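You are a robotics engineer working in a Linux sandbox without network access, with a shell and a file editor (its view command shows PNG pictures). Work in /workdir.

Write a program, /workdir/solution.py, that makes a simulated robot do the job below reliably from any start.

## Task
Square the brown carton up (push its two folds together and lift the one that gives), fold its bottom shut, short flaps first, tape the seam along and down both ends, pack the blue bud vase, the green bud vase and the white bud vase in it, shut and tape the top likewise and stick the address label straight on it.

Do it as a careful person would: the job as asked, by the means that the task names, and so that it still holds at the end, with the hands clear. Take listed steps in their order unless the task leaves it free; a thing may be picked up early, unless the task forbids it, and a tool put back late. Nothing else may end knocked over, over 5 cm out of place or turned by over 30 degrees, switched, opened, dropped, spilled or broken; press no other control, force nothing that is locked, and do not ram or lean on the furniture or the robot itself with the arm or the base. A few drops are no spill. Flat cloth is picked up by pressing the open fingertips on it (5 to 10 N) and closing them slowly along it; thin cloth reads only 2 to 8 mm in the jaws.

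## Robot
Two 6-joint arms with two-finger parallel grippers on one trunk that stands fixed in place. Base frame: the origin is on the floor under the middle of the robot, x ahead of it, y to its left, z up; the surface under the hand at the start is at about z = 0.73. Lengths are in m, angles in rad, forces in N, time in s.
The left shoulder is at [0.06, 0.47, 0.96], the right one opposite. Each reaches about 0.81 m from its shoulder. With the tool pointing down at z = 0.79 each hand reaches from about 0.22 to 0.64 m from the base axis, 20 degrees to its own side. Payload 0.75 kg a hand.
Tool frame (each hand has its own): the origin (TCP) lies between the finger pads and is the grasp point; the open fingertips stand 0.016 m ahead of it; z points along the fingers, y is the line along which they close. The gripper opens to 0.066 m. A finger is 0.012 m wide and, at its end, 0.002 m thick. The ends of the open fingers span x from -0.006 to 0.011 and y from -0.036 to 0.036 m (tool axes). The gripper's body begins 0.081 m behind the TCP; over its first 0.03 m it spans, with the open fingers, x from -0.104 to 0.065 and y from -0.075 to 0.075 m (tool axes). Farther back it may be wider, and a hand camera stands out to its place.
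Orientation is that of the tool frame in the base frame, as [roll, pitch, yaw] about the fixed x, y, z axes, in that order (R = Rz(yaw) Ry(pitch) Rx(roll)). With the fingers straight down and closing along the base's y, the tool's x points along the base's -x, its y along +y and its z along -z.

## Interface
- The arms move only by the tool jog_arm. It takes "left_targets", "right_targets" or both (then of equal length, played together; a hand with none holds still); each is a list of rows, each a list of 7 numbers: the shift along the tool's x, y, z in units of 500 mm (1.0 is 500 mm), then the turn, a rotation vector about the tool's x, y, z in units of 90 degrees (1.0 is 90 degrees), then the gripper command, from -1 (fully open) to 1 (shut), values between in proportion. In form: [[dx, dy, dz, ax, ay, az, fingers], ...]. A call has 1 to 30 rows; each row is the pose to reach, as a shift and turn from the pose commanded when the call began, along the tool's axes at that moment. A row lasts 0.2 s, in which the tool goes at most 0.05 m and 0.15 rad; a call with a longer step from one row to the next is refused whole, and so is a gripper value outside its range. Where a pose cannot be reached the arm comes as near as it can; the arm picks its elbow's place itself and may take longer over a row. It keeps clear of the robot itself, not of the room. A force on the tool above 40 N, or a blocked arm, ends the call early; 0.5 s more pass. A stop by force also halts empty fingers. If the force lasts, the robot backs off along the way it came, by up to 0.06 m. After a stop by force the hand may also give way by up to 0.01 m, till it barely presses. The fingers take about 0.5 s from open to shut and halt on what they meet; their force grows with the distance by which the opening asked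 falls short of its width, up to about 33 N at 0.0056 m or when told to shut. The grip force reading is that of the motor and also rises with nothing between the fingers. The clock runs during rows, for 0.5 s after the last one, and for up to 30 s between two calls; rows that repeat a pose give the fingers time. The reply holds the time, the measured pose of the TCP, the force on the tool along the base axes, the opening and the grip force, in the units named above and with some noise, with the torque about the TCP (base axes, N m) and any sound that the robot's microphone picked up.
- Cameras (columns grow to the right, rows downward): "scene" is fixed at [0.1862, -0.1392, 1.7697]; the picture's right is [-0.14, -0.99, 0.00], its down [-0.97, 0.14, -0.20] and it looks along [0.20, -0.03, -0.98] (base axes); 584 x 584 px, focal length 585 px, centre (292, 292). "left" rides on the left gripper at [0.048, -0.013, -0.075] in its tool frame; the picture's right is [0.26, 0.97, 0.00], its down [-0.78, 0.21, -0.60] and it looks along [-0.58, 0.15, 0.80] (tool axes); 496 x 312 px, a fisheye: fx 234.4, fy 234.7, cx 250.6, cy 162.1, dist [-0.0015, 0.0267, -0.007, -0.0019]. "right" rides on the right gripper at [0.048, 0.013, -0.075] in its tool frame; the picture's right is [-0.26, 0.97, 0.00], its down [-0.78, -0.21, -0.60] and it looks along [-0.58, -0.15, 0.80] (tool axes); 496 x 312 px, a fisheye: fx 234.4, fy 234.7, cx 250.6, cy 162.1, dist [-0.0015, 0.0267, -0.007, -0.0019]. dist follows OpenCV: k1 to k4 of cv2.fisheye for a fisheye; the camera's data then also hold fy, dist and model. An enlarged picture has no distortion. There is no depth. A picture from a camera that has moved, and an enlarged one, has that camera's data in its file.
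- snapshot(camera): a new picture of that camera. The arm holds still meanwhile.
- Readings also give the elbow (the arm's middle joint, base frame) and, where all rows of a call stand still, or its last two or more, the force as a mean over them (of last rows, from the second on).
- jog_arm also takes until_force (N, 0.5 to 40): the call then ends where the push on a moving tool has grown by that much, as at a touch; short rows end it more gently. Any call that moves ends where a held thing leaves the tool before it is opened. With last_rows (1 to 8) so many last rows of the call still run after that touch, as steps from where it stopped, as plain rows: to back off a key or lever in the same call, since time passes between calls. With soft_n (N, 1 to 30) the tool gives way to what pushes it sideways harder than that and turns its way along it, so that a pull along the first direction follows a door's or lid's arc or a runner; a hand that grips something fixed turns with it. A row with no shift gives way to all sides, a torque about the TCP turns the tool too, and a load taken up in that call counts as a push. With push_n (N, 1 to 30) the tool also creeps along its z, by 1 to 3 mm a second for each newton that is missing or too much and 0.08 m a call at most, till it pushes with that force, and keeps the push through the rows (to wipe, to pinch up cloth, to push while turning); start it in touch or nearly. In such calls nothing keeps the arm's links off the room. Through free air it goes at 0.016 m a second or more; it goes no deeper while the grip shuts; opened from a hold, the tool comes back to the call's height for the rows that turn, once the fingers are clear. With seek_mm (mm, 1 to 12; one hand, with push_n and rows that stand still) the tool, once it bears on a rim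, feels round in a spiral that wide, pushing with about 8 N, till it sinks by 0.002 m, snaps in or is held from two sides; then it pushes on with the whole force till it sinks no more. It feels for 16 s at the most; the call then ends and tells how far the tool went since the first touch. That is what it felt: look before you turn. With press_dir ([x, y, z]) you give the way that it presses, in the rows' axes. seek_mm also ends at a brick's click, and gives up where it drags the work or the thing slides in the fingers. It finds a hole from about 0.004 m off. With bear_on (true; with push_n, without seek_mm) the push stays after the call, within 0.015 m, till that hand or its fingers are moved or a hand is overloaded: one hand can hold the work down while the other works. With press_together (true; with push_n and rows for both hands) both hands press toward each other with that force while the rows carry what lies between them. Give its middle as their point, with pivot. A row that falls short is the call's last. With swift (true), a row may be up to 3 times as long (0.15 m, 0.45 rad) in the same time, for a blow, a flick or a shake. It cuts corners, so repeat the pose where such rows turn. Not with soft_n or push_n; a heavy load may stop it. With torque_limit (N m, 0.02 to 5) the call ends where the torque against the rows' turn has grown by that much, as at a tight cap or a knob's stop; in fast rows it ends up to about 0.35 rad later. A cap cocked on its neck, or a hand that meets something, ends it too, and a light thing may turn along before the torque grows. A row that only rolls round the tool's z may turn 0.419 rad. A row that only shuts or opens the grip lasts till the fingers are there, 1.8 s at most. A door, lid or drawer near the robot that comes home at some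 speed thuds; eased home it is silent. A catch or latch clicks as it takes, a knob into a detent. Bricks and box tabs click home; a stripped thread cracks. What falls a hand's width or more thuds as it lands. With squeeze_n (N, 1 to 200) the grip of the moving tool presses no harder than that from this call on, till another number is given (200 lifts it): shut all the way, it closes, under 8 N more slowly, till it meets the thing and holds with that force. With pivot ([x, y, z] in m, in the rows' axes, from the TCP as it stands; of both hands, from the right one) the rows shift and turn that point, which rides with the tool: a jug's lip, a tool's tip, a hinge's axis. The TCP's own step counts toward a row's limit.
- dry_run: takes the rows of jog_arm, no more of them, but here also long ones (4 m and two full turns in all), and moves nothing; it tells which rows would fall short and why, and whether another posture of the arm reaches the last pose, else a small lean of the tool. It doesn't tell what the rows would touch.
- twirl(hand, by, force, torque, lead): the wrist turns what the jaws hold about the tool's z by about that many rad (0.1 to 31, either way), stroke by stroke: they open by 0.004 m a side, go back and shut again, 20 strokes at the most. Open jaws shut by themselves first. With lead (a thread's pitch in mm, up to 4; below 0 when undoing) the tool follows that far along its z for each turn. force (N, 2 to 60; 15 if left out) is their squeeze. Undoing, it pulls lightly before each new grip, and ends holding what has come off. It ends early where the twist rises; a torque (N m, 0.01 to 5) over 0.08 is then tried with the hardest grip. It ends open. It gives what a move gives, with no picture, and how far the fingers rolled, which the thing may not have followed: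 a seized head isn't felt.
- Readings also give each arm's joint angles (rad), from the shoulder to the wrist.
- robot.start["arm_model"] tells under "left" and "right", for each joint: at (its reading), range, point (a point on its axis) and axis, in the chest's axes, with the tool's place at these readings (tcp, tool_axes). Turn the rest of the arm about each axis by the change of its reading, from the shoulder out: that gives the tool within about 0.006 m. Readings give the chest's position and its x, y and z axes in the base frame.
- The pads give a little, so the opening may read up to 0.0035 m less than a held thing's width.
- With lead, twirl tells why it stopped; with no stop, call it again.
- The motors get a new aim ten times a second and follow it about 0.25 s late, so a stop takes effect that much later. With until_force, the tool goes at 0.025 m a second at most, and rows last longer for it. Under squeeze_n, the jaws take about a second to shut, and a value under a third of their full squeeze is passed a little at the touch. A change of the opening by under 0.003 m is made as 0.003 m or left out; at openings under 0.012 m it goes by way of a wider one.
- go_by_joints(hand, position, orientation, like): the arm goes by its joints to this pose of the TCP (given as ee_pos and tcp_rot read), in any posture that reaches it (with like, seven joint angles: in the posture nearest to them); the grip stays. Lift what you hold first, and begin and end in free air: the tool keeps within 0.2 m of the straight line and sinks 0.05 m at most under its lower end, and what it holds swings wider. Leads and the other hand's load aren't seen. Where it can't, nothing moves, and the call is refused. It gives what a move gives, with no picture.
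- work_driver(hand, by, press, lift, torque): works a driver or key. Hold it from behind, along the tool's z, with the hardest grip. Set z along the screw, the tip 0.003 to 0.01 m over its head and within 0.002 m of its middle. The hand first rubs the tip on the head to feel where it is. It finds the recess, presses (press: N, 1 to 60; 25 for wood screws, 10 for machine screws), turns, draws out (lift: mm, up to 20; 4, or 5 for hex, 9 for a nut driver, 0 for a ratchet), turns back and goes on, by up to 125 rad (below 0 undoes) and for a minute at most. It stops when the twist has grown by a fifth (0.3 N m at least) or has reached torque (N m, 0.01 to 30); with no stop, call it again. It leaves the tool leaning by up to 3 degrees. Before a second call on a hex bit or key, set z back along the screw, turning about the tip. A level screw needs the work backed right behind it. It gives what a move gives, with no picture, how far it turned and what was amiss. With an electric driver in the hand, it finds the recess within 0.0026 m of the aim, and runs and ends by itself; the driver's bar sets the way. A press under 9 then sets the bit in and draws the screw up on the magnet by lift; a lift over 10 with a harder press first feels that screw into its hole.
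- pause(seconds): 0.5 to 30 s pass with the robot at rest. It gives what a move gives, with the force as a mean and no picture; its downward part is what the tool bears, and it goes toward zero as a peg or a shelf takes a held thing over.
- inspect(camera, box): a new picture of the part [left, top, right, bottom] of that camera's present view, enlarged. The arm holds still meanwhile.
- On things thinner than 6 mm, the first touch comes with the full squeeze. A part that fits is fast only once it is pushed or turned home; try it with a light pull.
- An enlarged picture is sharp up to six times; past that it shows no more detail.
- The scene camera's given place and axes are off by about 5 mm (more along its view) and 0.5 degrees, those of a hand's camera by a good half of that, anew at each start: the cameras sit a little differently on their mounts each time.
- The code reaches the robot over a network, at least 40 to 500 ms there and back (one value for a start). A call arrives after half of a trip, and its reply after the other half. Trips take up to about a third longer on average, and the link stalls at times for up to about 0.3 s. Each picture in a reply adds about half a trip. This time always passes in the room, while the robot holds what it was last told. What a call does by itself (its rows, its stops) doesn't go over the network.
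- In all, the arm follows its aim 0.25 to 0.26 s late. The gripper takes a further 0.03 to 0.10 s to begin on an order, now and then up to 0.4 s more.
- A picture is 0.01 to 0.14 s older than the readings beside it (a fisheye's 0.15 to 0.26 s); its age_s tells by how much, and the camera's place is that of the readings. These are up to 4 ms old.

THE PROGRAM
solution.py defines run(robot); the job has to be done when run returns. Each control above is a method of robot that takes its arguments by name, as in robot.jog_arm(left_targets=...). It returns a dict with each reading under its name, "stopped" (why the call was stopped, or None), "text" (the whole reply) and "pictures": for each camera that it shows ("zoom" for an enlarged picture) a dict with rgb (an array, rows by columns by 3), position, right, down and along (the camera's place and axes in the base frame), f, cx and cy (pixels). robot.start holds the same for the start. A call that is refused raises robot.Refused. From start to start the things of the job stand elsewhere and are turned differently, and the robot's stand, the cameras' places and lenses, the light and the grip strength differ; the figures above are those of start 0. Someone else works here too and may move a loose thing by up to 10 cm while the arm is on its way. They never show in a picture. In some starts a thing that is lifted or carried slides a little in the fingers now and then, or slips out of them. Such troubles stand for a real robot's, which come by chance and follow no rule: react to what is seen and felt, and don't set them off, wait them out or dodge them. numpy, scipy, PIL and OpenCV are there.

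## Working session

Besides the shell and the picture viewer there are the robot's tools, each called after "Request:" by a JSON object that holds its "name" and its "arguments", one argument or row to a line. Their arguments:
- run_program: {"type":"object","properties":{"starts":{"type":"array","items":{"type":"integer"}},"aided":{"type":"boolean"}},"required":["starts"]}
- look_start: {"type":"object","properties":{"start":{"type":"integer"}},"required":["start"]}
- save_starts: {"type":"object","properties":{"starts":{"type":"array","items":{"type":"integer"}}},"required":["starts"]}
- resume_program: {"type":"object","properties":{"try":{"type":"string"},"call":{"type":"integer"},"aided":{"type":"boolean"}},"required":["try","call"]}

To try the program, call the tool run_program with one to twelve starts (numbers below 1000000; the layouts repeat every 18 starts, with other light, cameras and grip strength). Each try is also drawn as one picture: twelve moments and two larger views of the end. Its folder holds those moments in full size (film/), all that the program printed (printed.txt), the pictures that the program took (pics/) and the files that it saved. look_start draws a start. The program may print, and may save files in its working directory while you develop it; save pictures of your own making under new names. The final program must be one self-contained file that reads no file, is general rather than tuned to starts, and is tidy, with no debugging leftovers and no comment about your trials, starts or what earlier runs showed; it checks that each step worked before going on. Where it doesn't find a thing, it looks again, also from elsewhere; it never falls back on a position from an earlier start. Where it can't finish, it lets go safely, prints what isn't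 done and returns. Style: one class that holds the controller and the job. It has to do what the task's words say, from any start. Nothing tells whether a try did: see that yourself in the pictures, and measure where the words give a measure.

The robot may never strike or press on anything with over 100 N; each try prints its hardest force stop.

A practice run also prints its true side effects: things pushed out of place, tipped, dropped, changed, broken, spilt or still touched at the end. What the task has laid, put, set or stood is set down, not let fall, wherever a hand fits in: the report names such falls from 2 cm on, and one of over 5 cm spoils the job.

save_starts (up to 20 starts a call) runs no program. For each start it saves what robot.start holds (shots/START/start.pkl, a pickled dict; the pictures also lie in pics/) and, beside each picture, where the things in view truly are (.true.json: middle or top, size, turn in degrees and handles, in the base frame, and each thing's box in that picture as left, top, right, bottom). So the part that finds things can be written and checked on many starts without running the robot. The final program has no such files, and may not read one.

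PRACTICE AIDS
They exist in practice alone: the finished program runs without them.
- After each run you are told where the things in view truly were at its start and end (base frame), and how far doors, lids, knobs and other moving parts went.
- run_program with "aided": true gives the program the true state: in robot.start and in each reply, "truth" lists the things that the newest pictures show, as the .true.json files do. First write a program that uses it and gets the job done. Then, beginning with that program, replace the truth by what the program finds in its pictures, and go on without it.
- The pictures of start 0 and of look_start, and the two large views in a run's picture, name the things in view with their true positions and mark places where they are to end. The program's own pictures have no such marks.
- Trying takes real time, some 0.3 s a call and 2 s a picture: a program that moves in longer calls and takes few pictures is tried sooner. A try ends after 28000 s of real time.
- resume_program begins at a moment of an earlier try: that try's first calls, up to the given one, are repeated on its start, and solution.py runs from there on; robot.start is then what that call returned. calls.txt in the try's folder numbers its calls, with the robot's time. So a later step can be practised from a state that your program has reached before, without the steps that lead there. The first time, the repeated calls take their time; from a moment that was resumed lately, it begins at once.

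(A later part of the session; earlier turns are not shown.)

Request:
{"name": "resume_program", "arguments": {
  "try": "025_start8",
  "call": 23,
  "aided": true
}}

```text
start 8: the program ran to its end; ended at 69 s after 17 calls; force stops 0; side effects: none; picture: runs/026_start8/film.png
truly, at the start (base frame, m): brown carton middle [0.401, -0.127, 0.732], turned -82.0 degrees; bud vase middle [0.348, 0.215, 0.777], turned 75.0 degrees; brown carton inside top [0.359, -0.133, 0.798], turned -82.0 degrees; bud vase middle [0.331, 0.12, 0.777], turned 75.0 degrees; bud vase middle [0.42, 0.15, 0.777], turned 75.0 degrees; address label middle [0.538, 0.106, 0.805], turned -89.0 degrees; brown carton left wall middle [0.396, -0.092, 0.738], turned to 2.0 degrees (shut 90.0, open 0.0); brown carton front bottom flap middle [0.321, -0.138, 0.732], turned to 0.0 degrees (shut 90.0, open 0.0); brown carton left bottom flap middle [0.319, -0.103, 0.738], turned to 0.0 degrees (shut 90.0, open 0.0); brown carton back wall middle [0.42, -0.255, 0.74], turned to 178.0 degrees (shut 90.0, open 0.0); brown carton back bottom flap middle [0.339, -0.267, 0.74], turned to 0.0 degrees (shut 90.0, open 0.0); brown carton left top flap middle [0.473, -0.081, 0.738], turned to 0.0 degrees (shut 90.0, open 0.0); brown carton front top flap middle [0.482, -0.115, 0.732], turned to 0.0 degrees (shut 90.0, open 0.0); vase board middle [0.377, 0.157, 0.736], turned -105.0 degrees; brown carton back top flap middle [0.5, -0.244, 0.74], turned to 0.0 degrees (shut 90.0, open 0.0); label feeder middle [0.57, 0.106, 0.767], turned -89.0 degrees
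truly, at the end (base frame, m): brown carton middle [0.383, -0.136, 0.732], turned -80.0 degrees; bud vase middle [0.348, 0.215, 0.777], turned 75.0 degrees; bud vase middle [0.331, 0.12, 0.777], turned 75.0 degrees; bud vase middle [0.42, 0.15, 0.777], turned 75.0 degrees; address label middle [0.538, 0.106, 0.805], turned -89.0 degrees; brown carton left wall middle [0.365, -0.033, 0.799], turned to 91.9 degrees (shut 90.0, open 0.0); brown carton left top flap middle [0.442, -0.02, 0.799], turned to -0.0 degrees (shut 90.0, open 0.0); brown carton back wall middle [0.383, -0.131, 0.865], turned to 88.1 degrees (shut 90.0, open 0.0); brown carton right wall middle [0.401, -0.234, 0.799], turned to 91.9 degrees (shut 90.0, open 0.0); brown carton back top flap middle [0.463, -0.117, 0.865], turned to 0.0 degrees (shut 90.0, open 0.0); brown carton right top flap middle [0.477, -0.22, 0.799], turned to -0.0 degrees (shut 90.0, open 0.0); brown carton left bottom flap middle [0.289, -0.047, 0.799], turned to -0.0 degrees (shut 90.0, open 0.0); brown carton right bottom flap middle [0.325, -0.247, 0.799], turned to -0.0 degrees (shut 90.0, open 0.0); brown carton back bottom flap middle [0.303, -0.145, 0.865], turned to 0.0 degrees (shut 90.0, open 0.0); vase board middle [0.377, 0.157, 0.736], turned -105.0 degrees; label feeder middle [0.57, 0.106, 0.767], turned -89.0 degrees
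truly, parts that move: brown carton left wall turns from 90 (shut) to 0 (open) degrees: 2 at the start, 2 to 135 on the way, 91.9 at the end; brown carton front bottom flap turns from 90 (shut) to 0 (open) degrees: 0 at the start, 0 to 0.1 on the way, 0.1 at the end; brown carton left bottom flap turns from 90 (shut) to 0 (open) degrees: 0 at the start, 0 to 0 on the way, -0 at the end; brown carton back wall turns from 90 (shut) to 0 (open) degrees: 178 at the start, 45 to 178 on the way, 88.1 at the end; brown carton back bottom flap turns from 90 (shut) to 0 (open) degrees: 0 at the start, 0 to 0 on the way, 0 at the end; brown carton left top flap turns from 90 (shut) to 0 (open) degrees: 0 at the start, 0 to 0 on the way, -0 at the end; brown carton front top flap turns from 90 (shut) to 0 (open) degrees: 0 at the start, 0 to 0.1 on the way, 0.1 at the end; brown carton back top flap turns from 90 (shut) to 0 (open) degrees: 0 at the start, 0 to 0 on the way, 0 at the end
[47.4] : brown carton [0.403, -0.122, 0.732] yaw -82.0 tilt 0; bbf=0 btf=0 bw=89.3 ftf=0.1 lbf=-0 ltf=-0 lw=90.7 rbf=0 rtf=0 rw=90.7
    box [ 0.403 -0.121  0.799] x [ 0.14 -0.99  0.  ] z [ 0.99  0.14 -0.  ]
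   l [ 0.389 -0.011  0.797] e[ 1  0 -2] F[-9 10  4] r [ 0.418 -0.231  0.798] e[-1  0 -1] F[-3 -1  2]
  press l [ 0.396 -0.016  0.789] e[  5  12 -10] F[-14  27   5] r [ 0.426 -0.228  0.796] e[  9 -14  -2] F[ -2 -17   5]
[56.4] : brown carton [0.406, -0.124, 0.732] yaw -83.0 tilt 0; bbf=0 btf=0 bw=88.7 fbf=0.1 ftf=0.1 lbf=-0 ltf=-0 lw=91.3 rbf=0 rtf=0 rw=91.3
    box [ 0.406 -0.123  0.799] x [ 0.12 -0.99  0.01] z [ 0.99  0.12 -0.  ]
  lift l [ 0.392 -0.028  0.864] e[1 0 0] F[ 0  2 -8] r [ 0.418 -0.216  0.865] e[ 1 -2  2] F[10  1 -9]
[58.5] : brown carton [0.406, -0.141, 0.766] yaw -80.0 tilt 20; bbf=0 btf=0 bw=60.1 ftf=0.1 lbf=-0 ltf=-0 lw=120 rbf=-0 rtf=-0 rw=120
    box [ 0.403 -0.128  0.832] x [ 0.14 -0.97 -0.21] z [0.99 0.15 0.01]
  turned l [ 0.387 -0.026  0.859] e[-3  3 -4] F[ 2 -1  5] r [ 0.421 -0.215  0.865] e[ 5 -2  1] F[ 6 -1  5]
[62.0] : brown carton [0.384, -0.143, 0.767] yaw -78.0 tilt 21; bbf=0 btf=0 bw=57.3 ftf=0.1 lbf=-0 ltf=-0 lw=123 rbf=-0 rtf=-0 rw=123
    box [ 0.381 -0.128  0.832] x [ 0.18 -0.96 -0.22] z [0.98 0.19 0.01]
  down l [ 0.388 -0.026  0.838] e[-2  2 -5] F[ 2 -1  4] r [ 0.42  -0.216  0.844] e[ 3 -2  2] F[-9 -3  9]
[63.7] : brown carton [0.384, -0.142, 0.765] yaw -78.0 tilt 20; bbf=0 btf=0 bw=54.9 ftf=0.1 lbf=-0 ltf=-0 lw=125 rbf=-0 rtf=-0 rw=125
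    box [ 0.38  -0.123  0.829] x [ 0.18 -0.97 -0.19] z [0.98 0.18 0.01]
[65.7] : brown carton [0.383, -0.136, 0.732] yaw -80.0 tilt 0; bbf=0 btf=0 bw=88.1 ftf=0.1 lbf=-0 ltf=-0 lw=91.9 rbf=-0 rtf=-0 rw=91.9
    box [ 0.383 -0.133  0.799] x [ 0.17 -0.98  0.01] z [ 0.98  0.17 -0.  ]
MARK stood 68.5
```

```bash
cd /workdir; ls; wc -l dev/*.py
```

```text
__pycache__
dev
pics
runs
shots
solution.py
start0
view
   31 dev/an1.py
   22 dev/an2.py
   62 dev/an3.py
   28 dev/an4.py
   20 dev/an5.py
   27 dev/an6.py
   10 dev/an7.py
   37 dev/an8.py
  280 dev/core.py
   28 dev/e1.py
   31 dev/e10.py
   15 dev/e11.py
   35 dev/e12.py
   19 dev/e13.py
   22 dev/e14.py
   22 dev/e2.py
   25 dev/e3.py
   15 dev/e4.py
   22 dev/e5.py
   27 dev/e6.py
   27 dev/e7.py
   28 dev/e8.py
   26 dev/e9.py
   36 dev/lay.py
   20 dev/mont.py
   16 dev/tile.py
   16 dev/tools.py
  947 total
```

```bash
cd /workdir; cat dev/core.py
```

```text
import numpy as np, cv2, pickle, os
from scipy.spatial.transform import Rotation as Rot
np.set_printoptions(precision=4, suppress=True, linewidth=200)
SIDES=('left','right')
SIGN={'left':-1.0,'right':1.0}
SHOULDER={'left':np.array([0.06,0.47,0.96]),'right':np.array([0.06,-0.47,0.96])}
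UPPER,BEND,FORE,HAND=0.30594,0.1962,0.3,0.1997
QMIN=np.array([-3.054,-1.815,0.035,-3.054,-1.8326,-3.054]); QMAX=np.array([3.054,1.2217,3.1067,3.054,2.199,3.054])
def rx(a): c,s=np.cos(a),np.sin(a); return np.array([[1,0,0],[0,c,-s],[0,s,c]])
def ry(a): c,s=np.cos(a),np.sin(a); return np.array([[c,0,s],[0,1,0],[-s,0,c]])
def rz(a): c,s=np.cos(a),np.sin(a); return np.array([[c,-s,0],[s,c,0],[0,0,1]])
def pose(p,R=None):
    T=np.eye(4); T[:3,3]=p
    if R is not None: T[:3,:3]=R
    return T
def inv(T):
    return pose(-T[:3,:3].T@T[:3,3],T[:3,:3].T)
def unit(v): v=np.asarray(v,float); return v/np.linalg.norm(v)
def wrap(a): return (a+np.pi)%(2*np.pi)-np.pi
def rotvec(R): return Rot.from_matrix(R).as_rotvec()
def rot(v): return Rot.from_rotvec(v).as_matrix()
def frame(z,x=None,y=None):
    z=unit(z)
    if x is not None:
        x=unit(x-np.dot(x,z)*z); y=np.cross(z,x)
    else:
        y=unit(y-np.dot(y,z)*z); x=np.cross(y,z)
    return np.column_stack([x,y,z])
DOWN=np.diag([-1.0,1,-1])
def down(yaw=0.0): return rz(yaw)@DOWN
def chain(side,q):
    s=SIGN[side]; R1=rz(s*q[0]); P0=SHOULDER[side]
    E=P0+R1@ry(q[1]+BEND)@[0,0,UPPER]
    R3=R1@ry(q[1]+q[2]); W=E+R3[:,2]*FORE
    R4=R3@rz(s*q[3]); R=R4@ry(q[4])@rz(s*q[5])
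    axes=[s*R1[:,2],R1[:,1],R1[:,1],s*R3[:,2],R4[:,1],s*R[:,2]]
    return pose(W+R[:,2]*HAND,R),[P0,P0,E,W,W,W],axes
def fk(side,q): return chain(side,q)[0]
def jac(side,q):
    T,P,A=chain(side,q)
    return np.array([np.r_[np.cross(a,T[:3,3]-p),a] for p,a in zip(P,A)]).T
def ik_all(side,T):
    s=SIGN[side]; W=T[:3,3]-HAND*T[:3,2]-SHOULDER[side]
    h=np.arctan2(W[1],W[0]); r=np.hypot(W[0],W[1]); d=np.hypot(r,W[2])
    c=(d*d-UPPER**2-FORE**2)/(2*UPPER*FORE)
    if abs(c)>1: return []
    e=np.arccos(c)
    q2=np.arctan2(r,W[2])-np.arctan2(FORE*np.sin(e),UPPER+FORE*np.cos(e))-BEND; q3=e+BEND
    M=(rz(h)@ry(q2+q3)).T@T[:3,:3]
    b=np.arccos(np.clip(M[2,2],-1,1)); a=np.arctan2(M[1,2],M[0,2]); g=np.arctan2(M[2,1],-M[2,0])
    return [np.array([s*h,q2,q3,s*a,b,s*g]),np.array([s*h,q2,q3,s*wrap(a+np.pi),-b,s*wrap(g+np.pi)])]
def ik(side,T,near):
    c=ik_all(side,T)
    if not c: return None
    for q in c:
        for j in (3,5): q[j]=near[j]+wrap(q[j]-near[j])
    return min(c,key=lambda q:np.abs(q-near).sum())
def blend(A,B,t):
    return pose(A[:3,3]+(B[:3,3]-A[:3,3])*t,A[:3,:3]@rot(rotvec(A[:3,:3].T@B[:3,:3])*t))
def gap(A,B): return np.linalg.norm(A[:3,3]-B[:3,3]),np.linalg.norm(rotvec(A[:3,:3].T@B[:3,:3]))
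def shifted(T,d): return pose(T[:3,3]+d,T[:3,:3])

class Lab:
    def __init__(self,robot):
        self.robot=robot; self.log=[]; self.truth={}; self.pics=[]
        self.T={}; self.q={}; self.F={}; self.open={}
        r=robot.start
        if 'left_ee_pos' not in r: r=robot.pause(seconds=0.5)
        self.read(r)
        self.cmd={s:self.T[s].copy() for s in SIDES}
        self.grip={s:-1.0 for s in SIDES}
    def read(self,r):
        self.last=r; self.time=r.get('time',getattr(self,'time',0))
        for s in SIDES:
            if s+'_ee_pos' in r:
                self.T[s]=pose(r[s+'_ee_pos'],Rot.from_euler('xyz',r[s+'_tcp_rot']).as_matrix())
                self.q[s]=np.delete(np.array(r[s+'_joint angles']),2)
                self.F[s]=np.r_[r.get(s+'_mean force',r[s+'_force']),r[s+'_wrist_torque']]
                self.open[s]=r[s+'_opening']
        if r.get('truth'):
            self.things=r['truth']
            for t in r['truth']: self.truth[t['name']]=t
        return r
    def note(self,kind):
        self.log.append(dict(kind=kind,cmd={s:self.cmd[s].copy() for s in SIDES},r={k:v for k,v in self.last.items() if k!='pictures'}))
    def play(self,paths,grips=None,**opt):
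        n=max(len(p) for p in paths.values()); grips=grips or {}
        for i in range(0,n,30):
            args={}; end={}
            for s,p in paths.items():
                p=list(p)+[p[-1]]*(n-len(p)); g=grips.get(s,self.grip[s]); Ci=inv(self.cmd[s]); rows=[]
                for T in p[i:i+30]:
                    D=Ci@T; rows.append([float(v) for v in np.r_[D[:3,3]/0.5,rotvec(D[:3,:3])/(np.pi/2),g]]); end[s]=T
                args[s+'_targets']=rows; self.grip[s]=g
            r=self.read(self.robot.jog_arm(**args,**opt))
            for s in end: self.cmd[s]=end[s].copy()
            self.note('jog')
            if r['stopped']:
                self.stopped(r,list(end)); return r
        return r
    def stopped(self,r,sides):
        for s in sides: self.cmd[s]=self.T[s].copy()
    def line(self,A,B,step=0.03,turn=0.13):
        d,a=gap(A,B); n=max(1,int(np.ceil(max(d/step,a/turn))))
        return [blend(A,B,(i+1)/n) for i in range(n)]
    def move(self,step=0.03,turn=0.13,grips=None,opt={},**goals):
        paths={}
        for s,G in goals.items():
            G=G if isinstance(G,list) else [G]; p=[]; A=self.cmd[s]
            for B in G: p+=self.line(A,B,step,turn); A=B
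            paths[s]=p
        return self.play(paths,grips,**opt)
    def fingers(self,s,g,**opt): return self.play({s:[self.cmd[s]]*2},{s:g},**opt)
    def snap(self,cam,tag=''):
        r=self.read(self.robot.snapshot(camera=cam)); p=r['pictures'][cam]
        self.pics.append(dict(p,tag=tag,cam=cam,T=dict(self.T),q=dict(self.q),truth=r.get('truth'))); return p
    def zoom(self,cam,box,tag=''):
        r=self.read(self.robot.inspect(camera=cam,box=[int(b) for b in box])); p=r['pictures']['zoom']
        self.pics.append(dict(p,tag=tag,cam=cam+'z',T=dict(self.T),q=dict(self.q),truth=r.get('truth'))); return p
    def zoom_at(self,P,half=0.15,tag=''):
        c=self.scene; u=project(c,P)[0]; h=half*c['f']/np.dot(np.array(P)-c['position'],c['along'])
        u=np.clip(u,h,584-h)
        return self.zoom('scene',[u[0]-h,u[1]-h,u[0]+h,u[1]+h],tag)
    def save(self):
        pickle.dump(dict(log=self.log,pics=self.pics),open('lab.pkl','wb'))
def project(c,P):
    d=np.atleast_2d(P)-c['position']; x,y,z=d@c['right'],d@c['down'],d@c['along']
    if c.get('model')=='fisheye':
        r=np.hypot(x,y)+1e-12; t=np.arctan2(r,z); k=c['dist']; td=t*(1+k[0]*t**2+k[1]*t**4+k[2]*t**6+k[3]*t**8)
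        return np.column_stack([c['cx']+c['f']*td*x/r,c['cy']+c['fy']*td*y/r])
    return np.column_stack([c['cx']+c['f']*x/z,c['cy']+c['f']*y/z])
def rays(c,uv):
    uv=np.atleast_2d(np.asarray(uv,float)); x=(uv[:,0]-c['cx'])/c['f']; y=(uv[:,1]-c['cy'])/c.get('fy',c['f']); z=np.ones_like(x)
    if c.get('model')=='fisheye':
        td=np.hypot(x,y)+1e-12; t=td.copy(); k=c['dist']
        for _ in range(8): t=td/(1+k[0]*t**2+k[1]*t**4+k[2]*t**6+k[3]*t**8)
        x,y,z=np.sin(t)*x/td,np.sin(t)*y/td,np.cos(t)
    d=np.outer(x,c['right'])+np.outer(y,c['down'])+np.outer(z,c['along'])
    return d/np.linalg.norm(d,axis=1,keepdims=True)
def on_plane(c,uv,z):
    d=rays(c,uv); return c['position']+d*((z-c['position'][2])/d[:,2])[:,None]
BODY=np.array([[x,y,z] for x in(-0.104,0.065) for y in(-0.04,0.04) for z in(-0.07,-0.13)]+[[x,y,-0.085] for x in(-0.04,0.04) for y in(-0.075,0.075)]+[[0,y,0.016] for y in(-0.036,0.036)])
def lowest(T): return (BODY@T[:3,:3].T+T[:3,3])[:,2].min()
def ok(s,T,near,m=0.1):
    q=ik(s,T,near)
    return None if q is None or (q<QMIN+m).any() or (q>QMAX-m).any() else q
def jointpath(s,q0,q1,step=0.03,turn=0.12):
    n=1
    while True:
        P=[fk(s,q0+(q1-q0)*i/n) for i in range(n+1)]
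        g=np.array([gap(a,b) for a,b in zip(P,P[1:])])
        if g[:,0].max()<=step and g[:,1].max()<=turn: return P[1:]
        n+=1
FRICTION=np.array([0.0025,0.018,0.008,0.0035,0.004,0.0035])
def sag(s,q):
    T,P,A=chain(s,q); g=np.array([0,0,-1.0])
    tq=lambda j,c: np.dot(A[j],np.cross(c,g))
    u,f,h=P[2]-P[1],P[4]-P[2],T[:3,2]*HAND
    return np.array([0,tq(1,-0.068*u-0.034*f-0.035*h),tq(2,-0.02*f-0.008*h),tq(3,-0.055*h),tq(4,-0.04*h),0])
def tool(heading,pitch,roll=0.0):
    """tool pointing toward heading, pitched below the horizontal; roll 0 = camera underneath"""
    return rz(heading)@ry(np.pi/2+pitch)@rz(roll)
D2R=np.pi/180
class Lab2(Lab):
    def __init__(self,robot,off=None,state=None):
        super().__init__(robot)
        self.off=off or {s:np.zeros(6) for s in SIDES}
        self.aim={s:self.q[s].copy() for s in SIDES}; self.dir={s:np.zeros(6) for s in SIDES}
        self.cmd={s:fk(s,self.q[s]+sag(s,self.q[s])) for s in SIDES}
        self.scene=robot.start['pictures'].get('scene'); self.calls=0
        if state: self.__dict__.update(pickle.load(open(state,'rb')))
    def mark(self,name):
        self.read(self.robot.pause(seconds=0.5))
        pickle.dump({k:getattr(self,k) for k in('off','aim','dir','cmd','grip','scene','truth')+tuple(getattr(self,'keep',()))},open(name+'.pkl','wb')); print('MARK',name,self.last['time'])
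    def at(self,s): return fk(s,self.q[s]+self.off[s])
    def goal(self,s): return fk(s,self.aim[s]+self.off[s])
    def joints(self,s,path):
        out=[]; q=self.aim[s]+self.off[s]
        for T in path:
            n=ik(s,T,q)
            if n is None or (n-self.off[s]<QMIN).any() or (n-self.off[s]>QMAX).any(): raise RuntimeError(f'{s} cannot reach {T[:3,3]} {n}')
            q=n; out.append(q-self.off[s])
        return out
    def drive(self,qs,grips=None,**opt):
        n=max(len(p) for p in qs.values()); P={}
        for s,p in qs.items():
            P[s]=[]
            for q in list(p)+[p[-1]]*(n-len(p)):
                self.dir[s]=np.clip(self.dir[s]+(q-self.aim[s])/0.003,-1,1); self.aim[s]=q
                P[s].append(fk(s,q+sag(s,q)+FRICTION*self.dir[s]))
        rows={s:[] for s in P}
        for i in range(n):
            prev={s:P[s][i-1] if i else self.cmd[s] for s in P}
            g=np.array([gap(prev[s],P[s][i]) for s in P]).max(0); k=int(max(g[0]/0.048,g[1]/0.145))+1
            for s in P: rows[s]+=[blend(prev[s],P[s][i],(j+1)/k) for j in range(k)]
        r=self.play(rows,grips,**opt)
        extra=[l for l in r['text'].split('\n') if not l.startswith(('left_','right_','time','chest','left joints','right joints'))]
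        if extra: print('   >>',extra)
        return r
    def stopped(self,r,sides):
        for s in sides:
            self.aim[s]=self.q[s].copy(); self.dir[s]*=0; self.cmd[s]=self.T[s].copy()
    def go(self,step=0.03,turn=0.11,grips=None,opt={},**goals):
        qs={}
        for s,G in goals.items():
            G=G if isinstance(G,list) else [G]; p=[]; A=self.goal(s)
            for B in G: p+=self.line(A,B,step,turn); A=B
            qs[s]=self.joints(s,p)
        return self.drive(qs,grips,**opt)
    def swing(self,grips=None,**goals):
        qs={}
        for s,T in goals.items():
            q=ik(s,T,np.array([0.5,0,1.5,0,1.2,0]))-self.off[s]; n=len(jointpath(s,self.aim[s],q,0.04,0.13)); qs[s]=[self.aim[s]+(q-self.aim[s])*(i+1)/n for i in range(n)]
        return self.drive(qs,grips)
    def err(self,s,tag=''):
        print(f'  {tag} {s} at',np.round(self.at(s)[:3,3],4),'err mm',np.round((self.at(s)[:3,3]-self.goal(s)[:3,3])*1000,1),'F',np.round(self.F[s][:3]),'open',self.open[s])
    def show(self,tag='',cam='scene',at=None,half=0.2):
        self.zoom_at(at,half,tag) if at is not None else self.snap(cam,tag)
        o=[]
        for t in sorted(self.things,key=lambda t:t['name']):
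            n=t['name']
            if 'now' in t: o.append(''.join(w[0] for w in n.split()[2:])+'=%.3g'%t['now'])
            elif n in('brown carton','red tape gun') or 'tape' in n: o.append(f"{n} {t.get('centre')} yaw {t.get('yaw')} tilt {t.get('tilt')};")
        print(f"[{self.time}] {tag}:",' '.join(o))
OFF8={'left':np.radians([0,0.7,-0.8,-0.9,1.3,-2.4]),'right':np.radians([-1.2,-0.6,0.2,2.2,1.7,-0.1])}
class Lab3(Lab2):
    """Lab2 with leads learnt per joint and direction on free moves"""
    keep=['lead','mem']
    def __init__(self,robot,off=None,state=None):
        self.lead={s:np.array([-FRICTION,FRICTION]) for s in SIDES}; self.mem={}
        super().__init__(robot,off,state)
    def drive(self,qs,grips=None,free=False,**opt):
        n=max(len(p) for p in qs.values()); P={}; run={}
        for s,p in qs.items():
            P[s]=[]; run[s]=np.zeros(6)
            for q in list(p)+[p[-1]]*(n-len(p)):
                d=q-self.aim[s]; run[s]=np.where(d*run[s]<0,d,run[s]+d)
                self.dir[s]=np.clip(self.dir[s]+d/0.002,-1,1); self.aim[s]=q; w=(self.dir[s]+1)/2
                P[s].append(fk(s,q+sag(s,q)+self.lead[s][0]*(1-w)+self.lead[s][1]*w))
        rows={s:[] for s in P}
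        for i in range(n):
            prev={s:P[s][i-1] if i else self.cmd[s] for s in P}
            g=np.array([gap(prev[s],P[s][i]) for s in P]).max(0); k=int(max(g[0]/0.048,g[1]/0.145))+1
            for s in P: rows[s]+=[blend(prev[s],P[s][i],(j+1)/k) for j in range(k)]
        r=self.play(rows,grips,**opt)
        if free and not r['stopped']:
            for s in qs:
                e=np.clip(self.aim[s]-self.q[s],-0.01,0.01)
                self.lead[s][0]+=e*(run[s]<-0.005); self.lead[s][1]+=e*(run[s]>0.005)
        extra=[l for l in r['text'].split('\n') if not l.startswith(('left_','right_','time','chest','left joints','right joints','stops so far'))]
        if extra: print('   >>',extra)
        return r
    def air(self,**k): return self.go(opt=dict(free=True),**k)
    def swing(self,grips=None,near={},**goals):
        qs={}
        for s,T in goals.items():
            q=ik(s,T,near.get(s,np.array([0.5,0,1.5,0,1.2,0])))-self.off[s]; n=len(jointpath(s,self.aim[s],q,0.04,0.13)); qs[s]=[self.aim[s]+(q-self.aim[s])*(i+1)/n for i in range(n)]
        return self.drive(qs,grips)
    def box(self):
        """true pose of the carton's front wall from the truth's hinges"""
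        return self.truth['brown carton']
def true_box(things):
    """box frame: x long axis (toward the right wall), z toward the top flaps"""
    A,B=[],[]
    side={'left':(-0.10175,0,0.0445),'right':(0.10175,0,0.0445),'front':(0,0.06675,0.048),'back':(0,-0.06675,0.048)}
    for t in things:
        w=t['name'].split()
        if w[:2]!=['brown','carton'] or w[-1]=='inside': continue
        x,y,h=side['front' if len(w)==2 else w[2]]
        if w[-1]=='flap': A.append([x,y,h if w[3]=='top' else -h]); B.append(t['pivot'])
        else: A.append([x,y,0]); B.append(t['centre'])
    A,B=np.array(A),np.array(B); R=Rot.align_vectors(B-B.mean(0),A-A.mean(0))[0].as_matrix()
    return pose(B.mean(0)-R@A.mean(0),R)
def tipped(P,R,y=0): return pose(np.asarray(P)-R@[0.003,y,0.016],R)
def tip_of(T,y=0): return T[:3,3]+T[:3,:3]@[0.003,y,0.016]
def see(L,tag='',at=(0.4,-0.15,0.82),half=0.22):
    L.show(tag,at=at,half=half); B=true_box(L.things)
    print('    box',np.round(B[:3,3],3),'x',np.round(B[:3,0],2),'z',np.round(B[:3,2],2)); return B
def rep(L,tag=''):
    print(' ',tag,*[f"{s[0]} {np.round(tip_of(L.at(s)),3)} e{np.round((L.at(s)[:3,3]-L.goal(s)[:3,3])*1000).astype(int)} F{np.round(L.F[s][:3]).astype(int)}" for s in SIDES])
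```

```bash
cd /workdir; cat dev/e12.py; echo ------; cat dev/e13.py; echo ------; cat dev/e14.py; echo -----; cat dev/mk.sh dev/last.sh dev/lay.py dev/tools.py; ls runs view
```

```text
def run(robot):
    L=Lab3(robot,OFF8)
    try: go(L)
    finally: L.save()
def go(L):
    a=-81.8*D2R; O=np.array([0.401,-0.127,0.73]); R=rz(a)
    W=lambda u,v,w: O+R@[u,v,w]
    def tip(P,Rt,y=0): return pose(P-Rt@[0.002,y,0.016],Rt)
    RL=tool(a,56*D2R,-np.pi/2); RR=tool(a+np.pi,72*D2R,np.pi/2); yr=0.033*np.sign(-RR[2,1])
    l=lambda u,h,v=0: tip(W(u,v,h),RL); r=lambda u,h,v=0: tip(W(u,v,h),RR,yr)
    def H(s):
        T=L.at(s); return np.round(R.T@(T[:3,3]+T[:3,:3]@[0.002,0 if s=='left' else yr,0.016]-O)*1000,1)
    def rep(t): print(t,H('left'),H('right'),np.round(L.F['left'][:3]),np.round(L.F['right'][:3]))
    L.swing(left=l(-0.112,0.12),right=r(0.242,0.12),grips=dict(left=1,right=-1))
    for h in(0.04,0.015): L.air(left=l(-0.112,h),right=r(0.242,h),step=0.015); rep(h)
    L.go(left=l(-0.112,-0.005),right=r(0.242,0.0),step=0.005); rep('table')
    zl,zr=H('left')[2]/1000,H('right')[2]/1000
    L.air(left=l(-0.115,0.03),right=r(0.26,0.03),step=0.01); rep('up')
    hl,hr=0.0015,0.0085
    L.air(left=l(-0.113,0.015),right=r(0.25,0.02),step=0.005); rep('15 20')
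    L.air(left=l(-0.109,zl+hl+0.002),right=r(0.24,zr+hr+0.002),step=0.004); rep((zl+hl+0.002,zr+hr+0.002))
    L.go(left=l(-0.101,zl+hl),right=r(0.226,zr+hr),step=0.004); rep('touch')
    L.go(right=r(0.222,zr+hr+0.012),step=0.005)
    L.go(right=r(0.205,zr+hr+0.013,-0.005),step=0.004); rep('push'); L.show(cam='right')
    if L.truth['brown carton back wall']['now']>176: return
    def arc(t):
        d=np.interp(t,[8,20,45,70,90],[0.023,0.014,0.009,0.007,0.006]); t*=D2R
        return r(0.0985+(0.13-d)*np.cos(t),zr+0.0035+(0.13-d)*np.sin(t),-0.003*np.cos(t))
    t0=8
    for t in (45,80,90,105,120,135):
        L.go(right=[arc(x) for x in np.linspace(t0,t,6)[1:]],step=0.01); t0=t; rep(t); L.show(at=W(0.05,0,0.05),half=0.25)
        if t==80: L.go(left=[l(-0.12,0.03),l(-0.25,0.14)],step=0.02); L.mem=dict(zr=zr); L.mark('t90')
    L.go(right=[arc(x) for x in np.linspace(t0,90,6)[1:]]+[shifted(arc(90),[0,0,0.04])],step=0.01); rep('free'); L.show(at=W(0.05,0,0.05),half=0.25)
    L.read(L.robot.pause(seconds=5)); L.show(at=W(0.05,0,0.05),half=0.25)
    L.mark('square')
------
def run(robot):
    L=Lab3(robot,OFF8,'/workdir/runs/024_start8/t90.pkl')
    try: go(L)
    finally: L.save()
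def go(L):
    a=-81.8*D2R; O=np.array([0.401,-0.127,0.73]); R=rz(a); zr=L.mem['zr']
    W=lambda u,v,w: O+R@[u,v,w]
    def tip(P,Rt,y=0): return pose(P-Rt@[0.002,y,0.016],Rt)
    RR=tool(a+np.pi,72*D2R,np.pi/2); yr=0.033*np.sign(-RR[2,1])
    r=lambda u,h,v=0: tip(W(u,v,h),RR,yr)
    def arc(t):
        d=np.interp(t,[8,20,45,70,90,110,130],[0.023,0.014,0.009,0.007,0.006,0.005,0.002]); t*=D2R
        return r(0.0985+(0.13-d)*np.cos(t),zr+0.0035+(0.13-d)*np.sin(t),-0.003*np.cos(t))
    L.go(right=[arc(x) for x in np.linspace(80,140,12)[1:]],step=0.012); L.show(at=W(0.05,0,0.05),half=0.25)
    L.read(L.robot.pause(seconds=12))
    L.go(right=[arc(x) for x in np.linspace(140,90,10)[1:]]+[shifted(arc(90),[0,0,0.06])],step=0.012); L.show(at=W(0.05,0,0.05),half=0.25)
    L.mark('square')
    L.swing(right=pose([0.35,-0.5,1.0],down())); L.show(at=W(0.05,0,0.05),half=0.25)
    for t in L.things: print(t)
------
def run(robot):
    L=Lab3(robot,OFF8,'/workdir/runs/025_start8/square.pkl')
    try: go(L)
    finally: L.save()
def go(L):
    B=see(L); C=B[:3,3].copy(); u=B[:3,0]; a=np.arctan2(u[1],u[0]); Z=np.array([0,0,1.0]); u=rz(a)[:,0]
    RL=tool(a,50*D2R,0)
    def RR(t): return rot(u*-t*np.pi/2*SG)@tool(a+np.pi,30*D2R*(1-t),0)
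    SG=1
    if (rot(-u*np.pi/2)@B[:3,2])[2]>0: SG=-1
    l=lambda g,h=0: tipped(C-u*(0.1035+g)+Z*h,RL)
    r=lambda g,h=0,t=0: tipped(C+u*(0.1035+g)+Z*h,RR(t))
    L.go(right=shifted(L.goal('right'),u*0.06+Z*0.03))
    L.swing(left=l(0.04,0.1),right=r(0.04,0.12),grips=dict(left=1,right=-1),near=dict(right=np.array([0,0,2,1.2,1.2,-1])))
    L.air(left=l(0.03),right=r(0.03)); L.air(left=l(0.008),right=r(0.008),step=0.008); rep(L)
    L.go(left=l(-0.010),right=r(-0.010),step=0.005); rep(L,'press'); see(L)
    ts=np.linspace(0,1,13)[1:]; h=lambda t: 0.065+0.015*np.sin(t*np.pi)
    L.go(left=l(-0.010,0.065),right=r(-0.010,0.065),step=0.01); rep(L,'lift'); see(L)
    L.go(left=[l(-0.010,h(t)) for t in ts],right=[r(-0.010,h(t),t) for t in ts],turn=0.2); rep(L,'turned'); see(L)
    L.go(left=l(-0.010,0.044),right=r(-0.010,0.044,1),step=0.005); rep(L,'down'); see(L)
    L.go(left=l(0.03,0.044),right=r(0.03,0.044,1),step=0.008); see(L)
    L.go(left=l(0.04,0.15),right=r(0.05,0.18,1)); L.mark('stood')
-----
#!/bin/bash
# mk.sh exp.py : solution.py = core + experiment
cd /workdir; cat dev/core.py "$@" > solution.py; python3 -m py_compile solution.py
#!/bin/bash
# last.sh cols width [pattern] : tile the newest run's pictures into view/a.png
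cd /workdir; d=${RUN:-$(ls -d runs/* | tail -1)}; echo $d
python3 dev/tile.py view/a.png $1 $2 $(ls $d/pics/*${3}*.png | grep -v /000_ | sed -n "${4:-1,\$}p")
import json,glob,sys,numpy as np,cv2
sys.path.insert(0,'/workdir/dev')
from core import *
def things(s):
    out={}; vs=[]
    for f in glob.glob(f'/workdir/shots/{s}/pics/*.true.json'):
        for t in json.load(open(f))['things']:
            if t['name']=='bud vase':
                if not any(np.allclose(t['centre'],v['centre'],atol=0.003) for v in vs): vs.append(t)
            else: out[t['name']]=t
    out['vases']=vs
    if 'brown carton' not in out:
        w=out['brown carton left wall']; ax=np.array(w['axis']); yaw=np.degrees(np.arctan2(ax[0],-ax[1])); 
        b=out['brown carton back wall']; d=np.array(b['pivot'])-w['pivot']; yaw=np.degrees(np.arctan2(d[1],d[0]))
        out['brown carton']=dict(centre=list(np.round(np.array(b['pivot'])-rz(np.radians(yaw))@[0.2294,0,0],3)),yaw=round(yaw))
    return out
if __name__=='__main__':
    ims=[]
    for s in range(18):
        T=things(s); S=300
        im=np.full((190,345,3),255,np.uint8)
        px=lambda p:(int((0.4-p[1])*S),int((0.8-p[0])*S))
        def rect(c,yaw,x0,x1,y0,y1,col):
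            R=rz(np.radians(yaw))[:2,:2]
            cv2.polylines(im,[np.array([px(np.array(c[:2])+R@p) for p in([x0,y0],[x1,y0],[x1,y1],[x0,y1])])],True,col,1,cv2.LINE_AA)
        for r in(0.6,0.73): cv2.circle(im,px((0.06,0.47)),int(r*S),(255,180,180),1,cv2.LINE_AA)
        cv2.circle(im,px((0.06,-0.47)),int(0.6*S),(180,180,255),1,cv2.LINE_AA)
        c=T['brown carton']; rect(c['centre'],c['yaw'],-0.1,0.23,-0.113,0.113,(0,90,160)); rect(c['centre'],c['yaw'],-0.1,0.1,-0.048,0.048,(0,90,160))
        for n in('vase board','label feeder','red tape gun'):
            if n in T: t=T[n]; rect(t['centre'],t['yaw'],-t['size'][0]/2,t['size'][0]/2,-t['size'][1]/2,t['size'][1]/2,(0,0,0))
        for v in T['vases']: cv2.circle(im,px(v['centre']),8,(0,140,0),1,cv2.LINE_AA)
        cv2.putText(im,str(s),(5,20),0,0.6,(0,0,0),2); cv2.rectangle(im,(0,0),(344,189),(200,200,200),1)
        ims.append(im)
        A=np.array(c['centre'])+rz(np.radians(c['yaw']))@[-0.1,0,0]
        print(s,'carton',c['centre'][:2],c['yaw'],'A dist to Lsh %.3f'%np.hypot(A[0]-.06,A[1]-.47),'nearest vase to A %.3f'%min([np.hypot(*(A-v['centre'])[:2]) for v in T['vases']] or [9]),len(T['vases']),sorted(k for k in T if 'carton' not in k))
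    cv2.imwrite('/workdir/view/a.png',np.vstack([np.hstack(ims[i:i+3]) for i in range(0,18,3)]))
import sys; sys.path.insert(0,'/workdir/dev')
from core import *
def ortho(c,C,yaw,z,hx,hy,res,grid=True):
    nx,ny=int(2*hx/res),int(2*hy/res)
    X,Y=np.meshgrid((np.arange(nx)-nx/2)*res,-(np.arange(ny)-ny/2)*res)
    P=np.stack([X,Y,0*X],-1).reshape(-1,3)@rz(yaw).T+[C[0],C[1],z]
    uv=project(c,P).reshape(ny,nx,2).astype(np.float32)
    a=cv2.remap(c['rgb'],uv[...,0],uv[...,1],cv2.INTER_CUBIC)[:,:,::-1].copy()
    if grid:
        for i in range(-40,41):
            for j in range(-40,41):
                cv2.circle(a,(int(nx/2+i*0.01/res),int(ny/2+j*0.01/res)),2 if i%5==0 and j%5==0 else 1,(255,0,0) if i==0 or j==0 else (0,160,0),-1)
    return a
def load(p):
    import glob
    return pickle.load(open(sorted(glob.glob('/workdir/runs/'+p+'/lab.pkl'))[-1],'rb'))
runs:
002_start1
003_start9
004_start12
005_start12
006_start26
006_start8
007_start8
008_start8
009_start8
010_start8
011_start8
012_start8
013_start8
014_start8
015_start8
016_start8
017_start8
018_start8
019_start8
020_start8
021_start8
022_start8
023_start8
024_start8
025_start8
026_start8

view:
a.png
b.png
m0.png
m1.png
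m2.png
```

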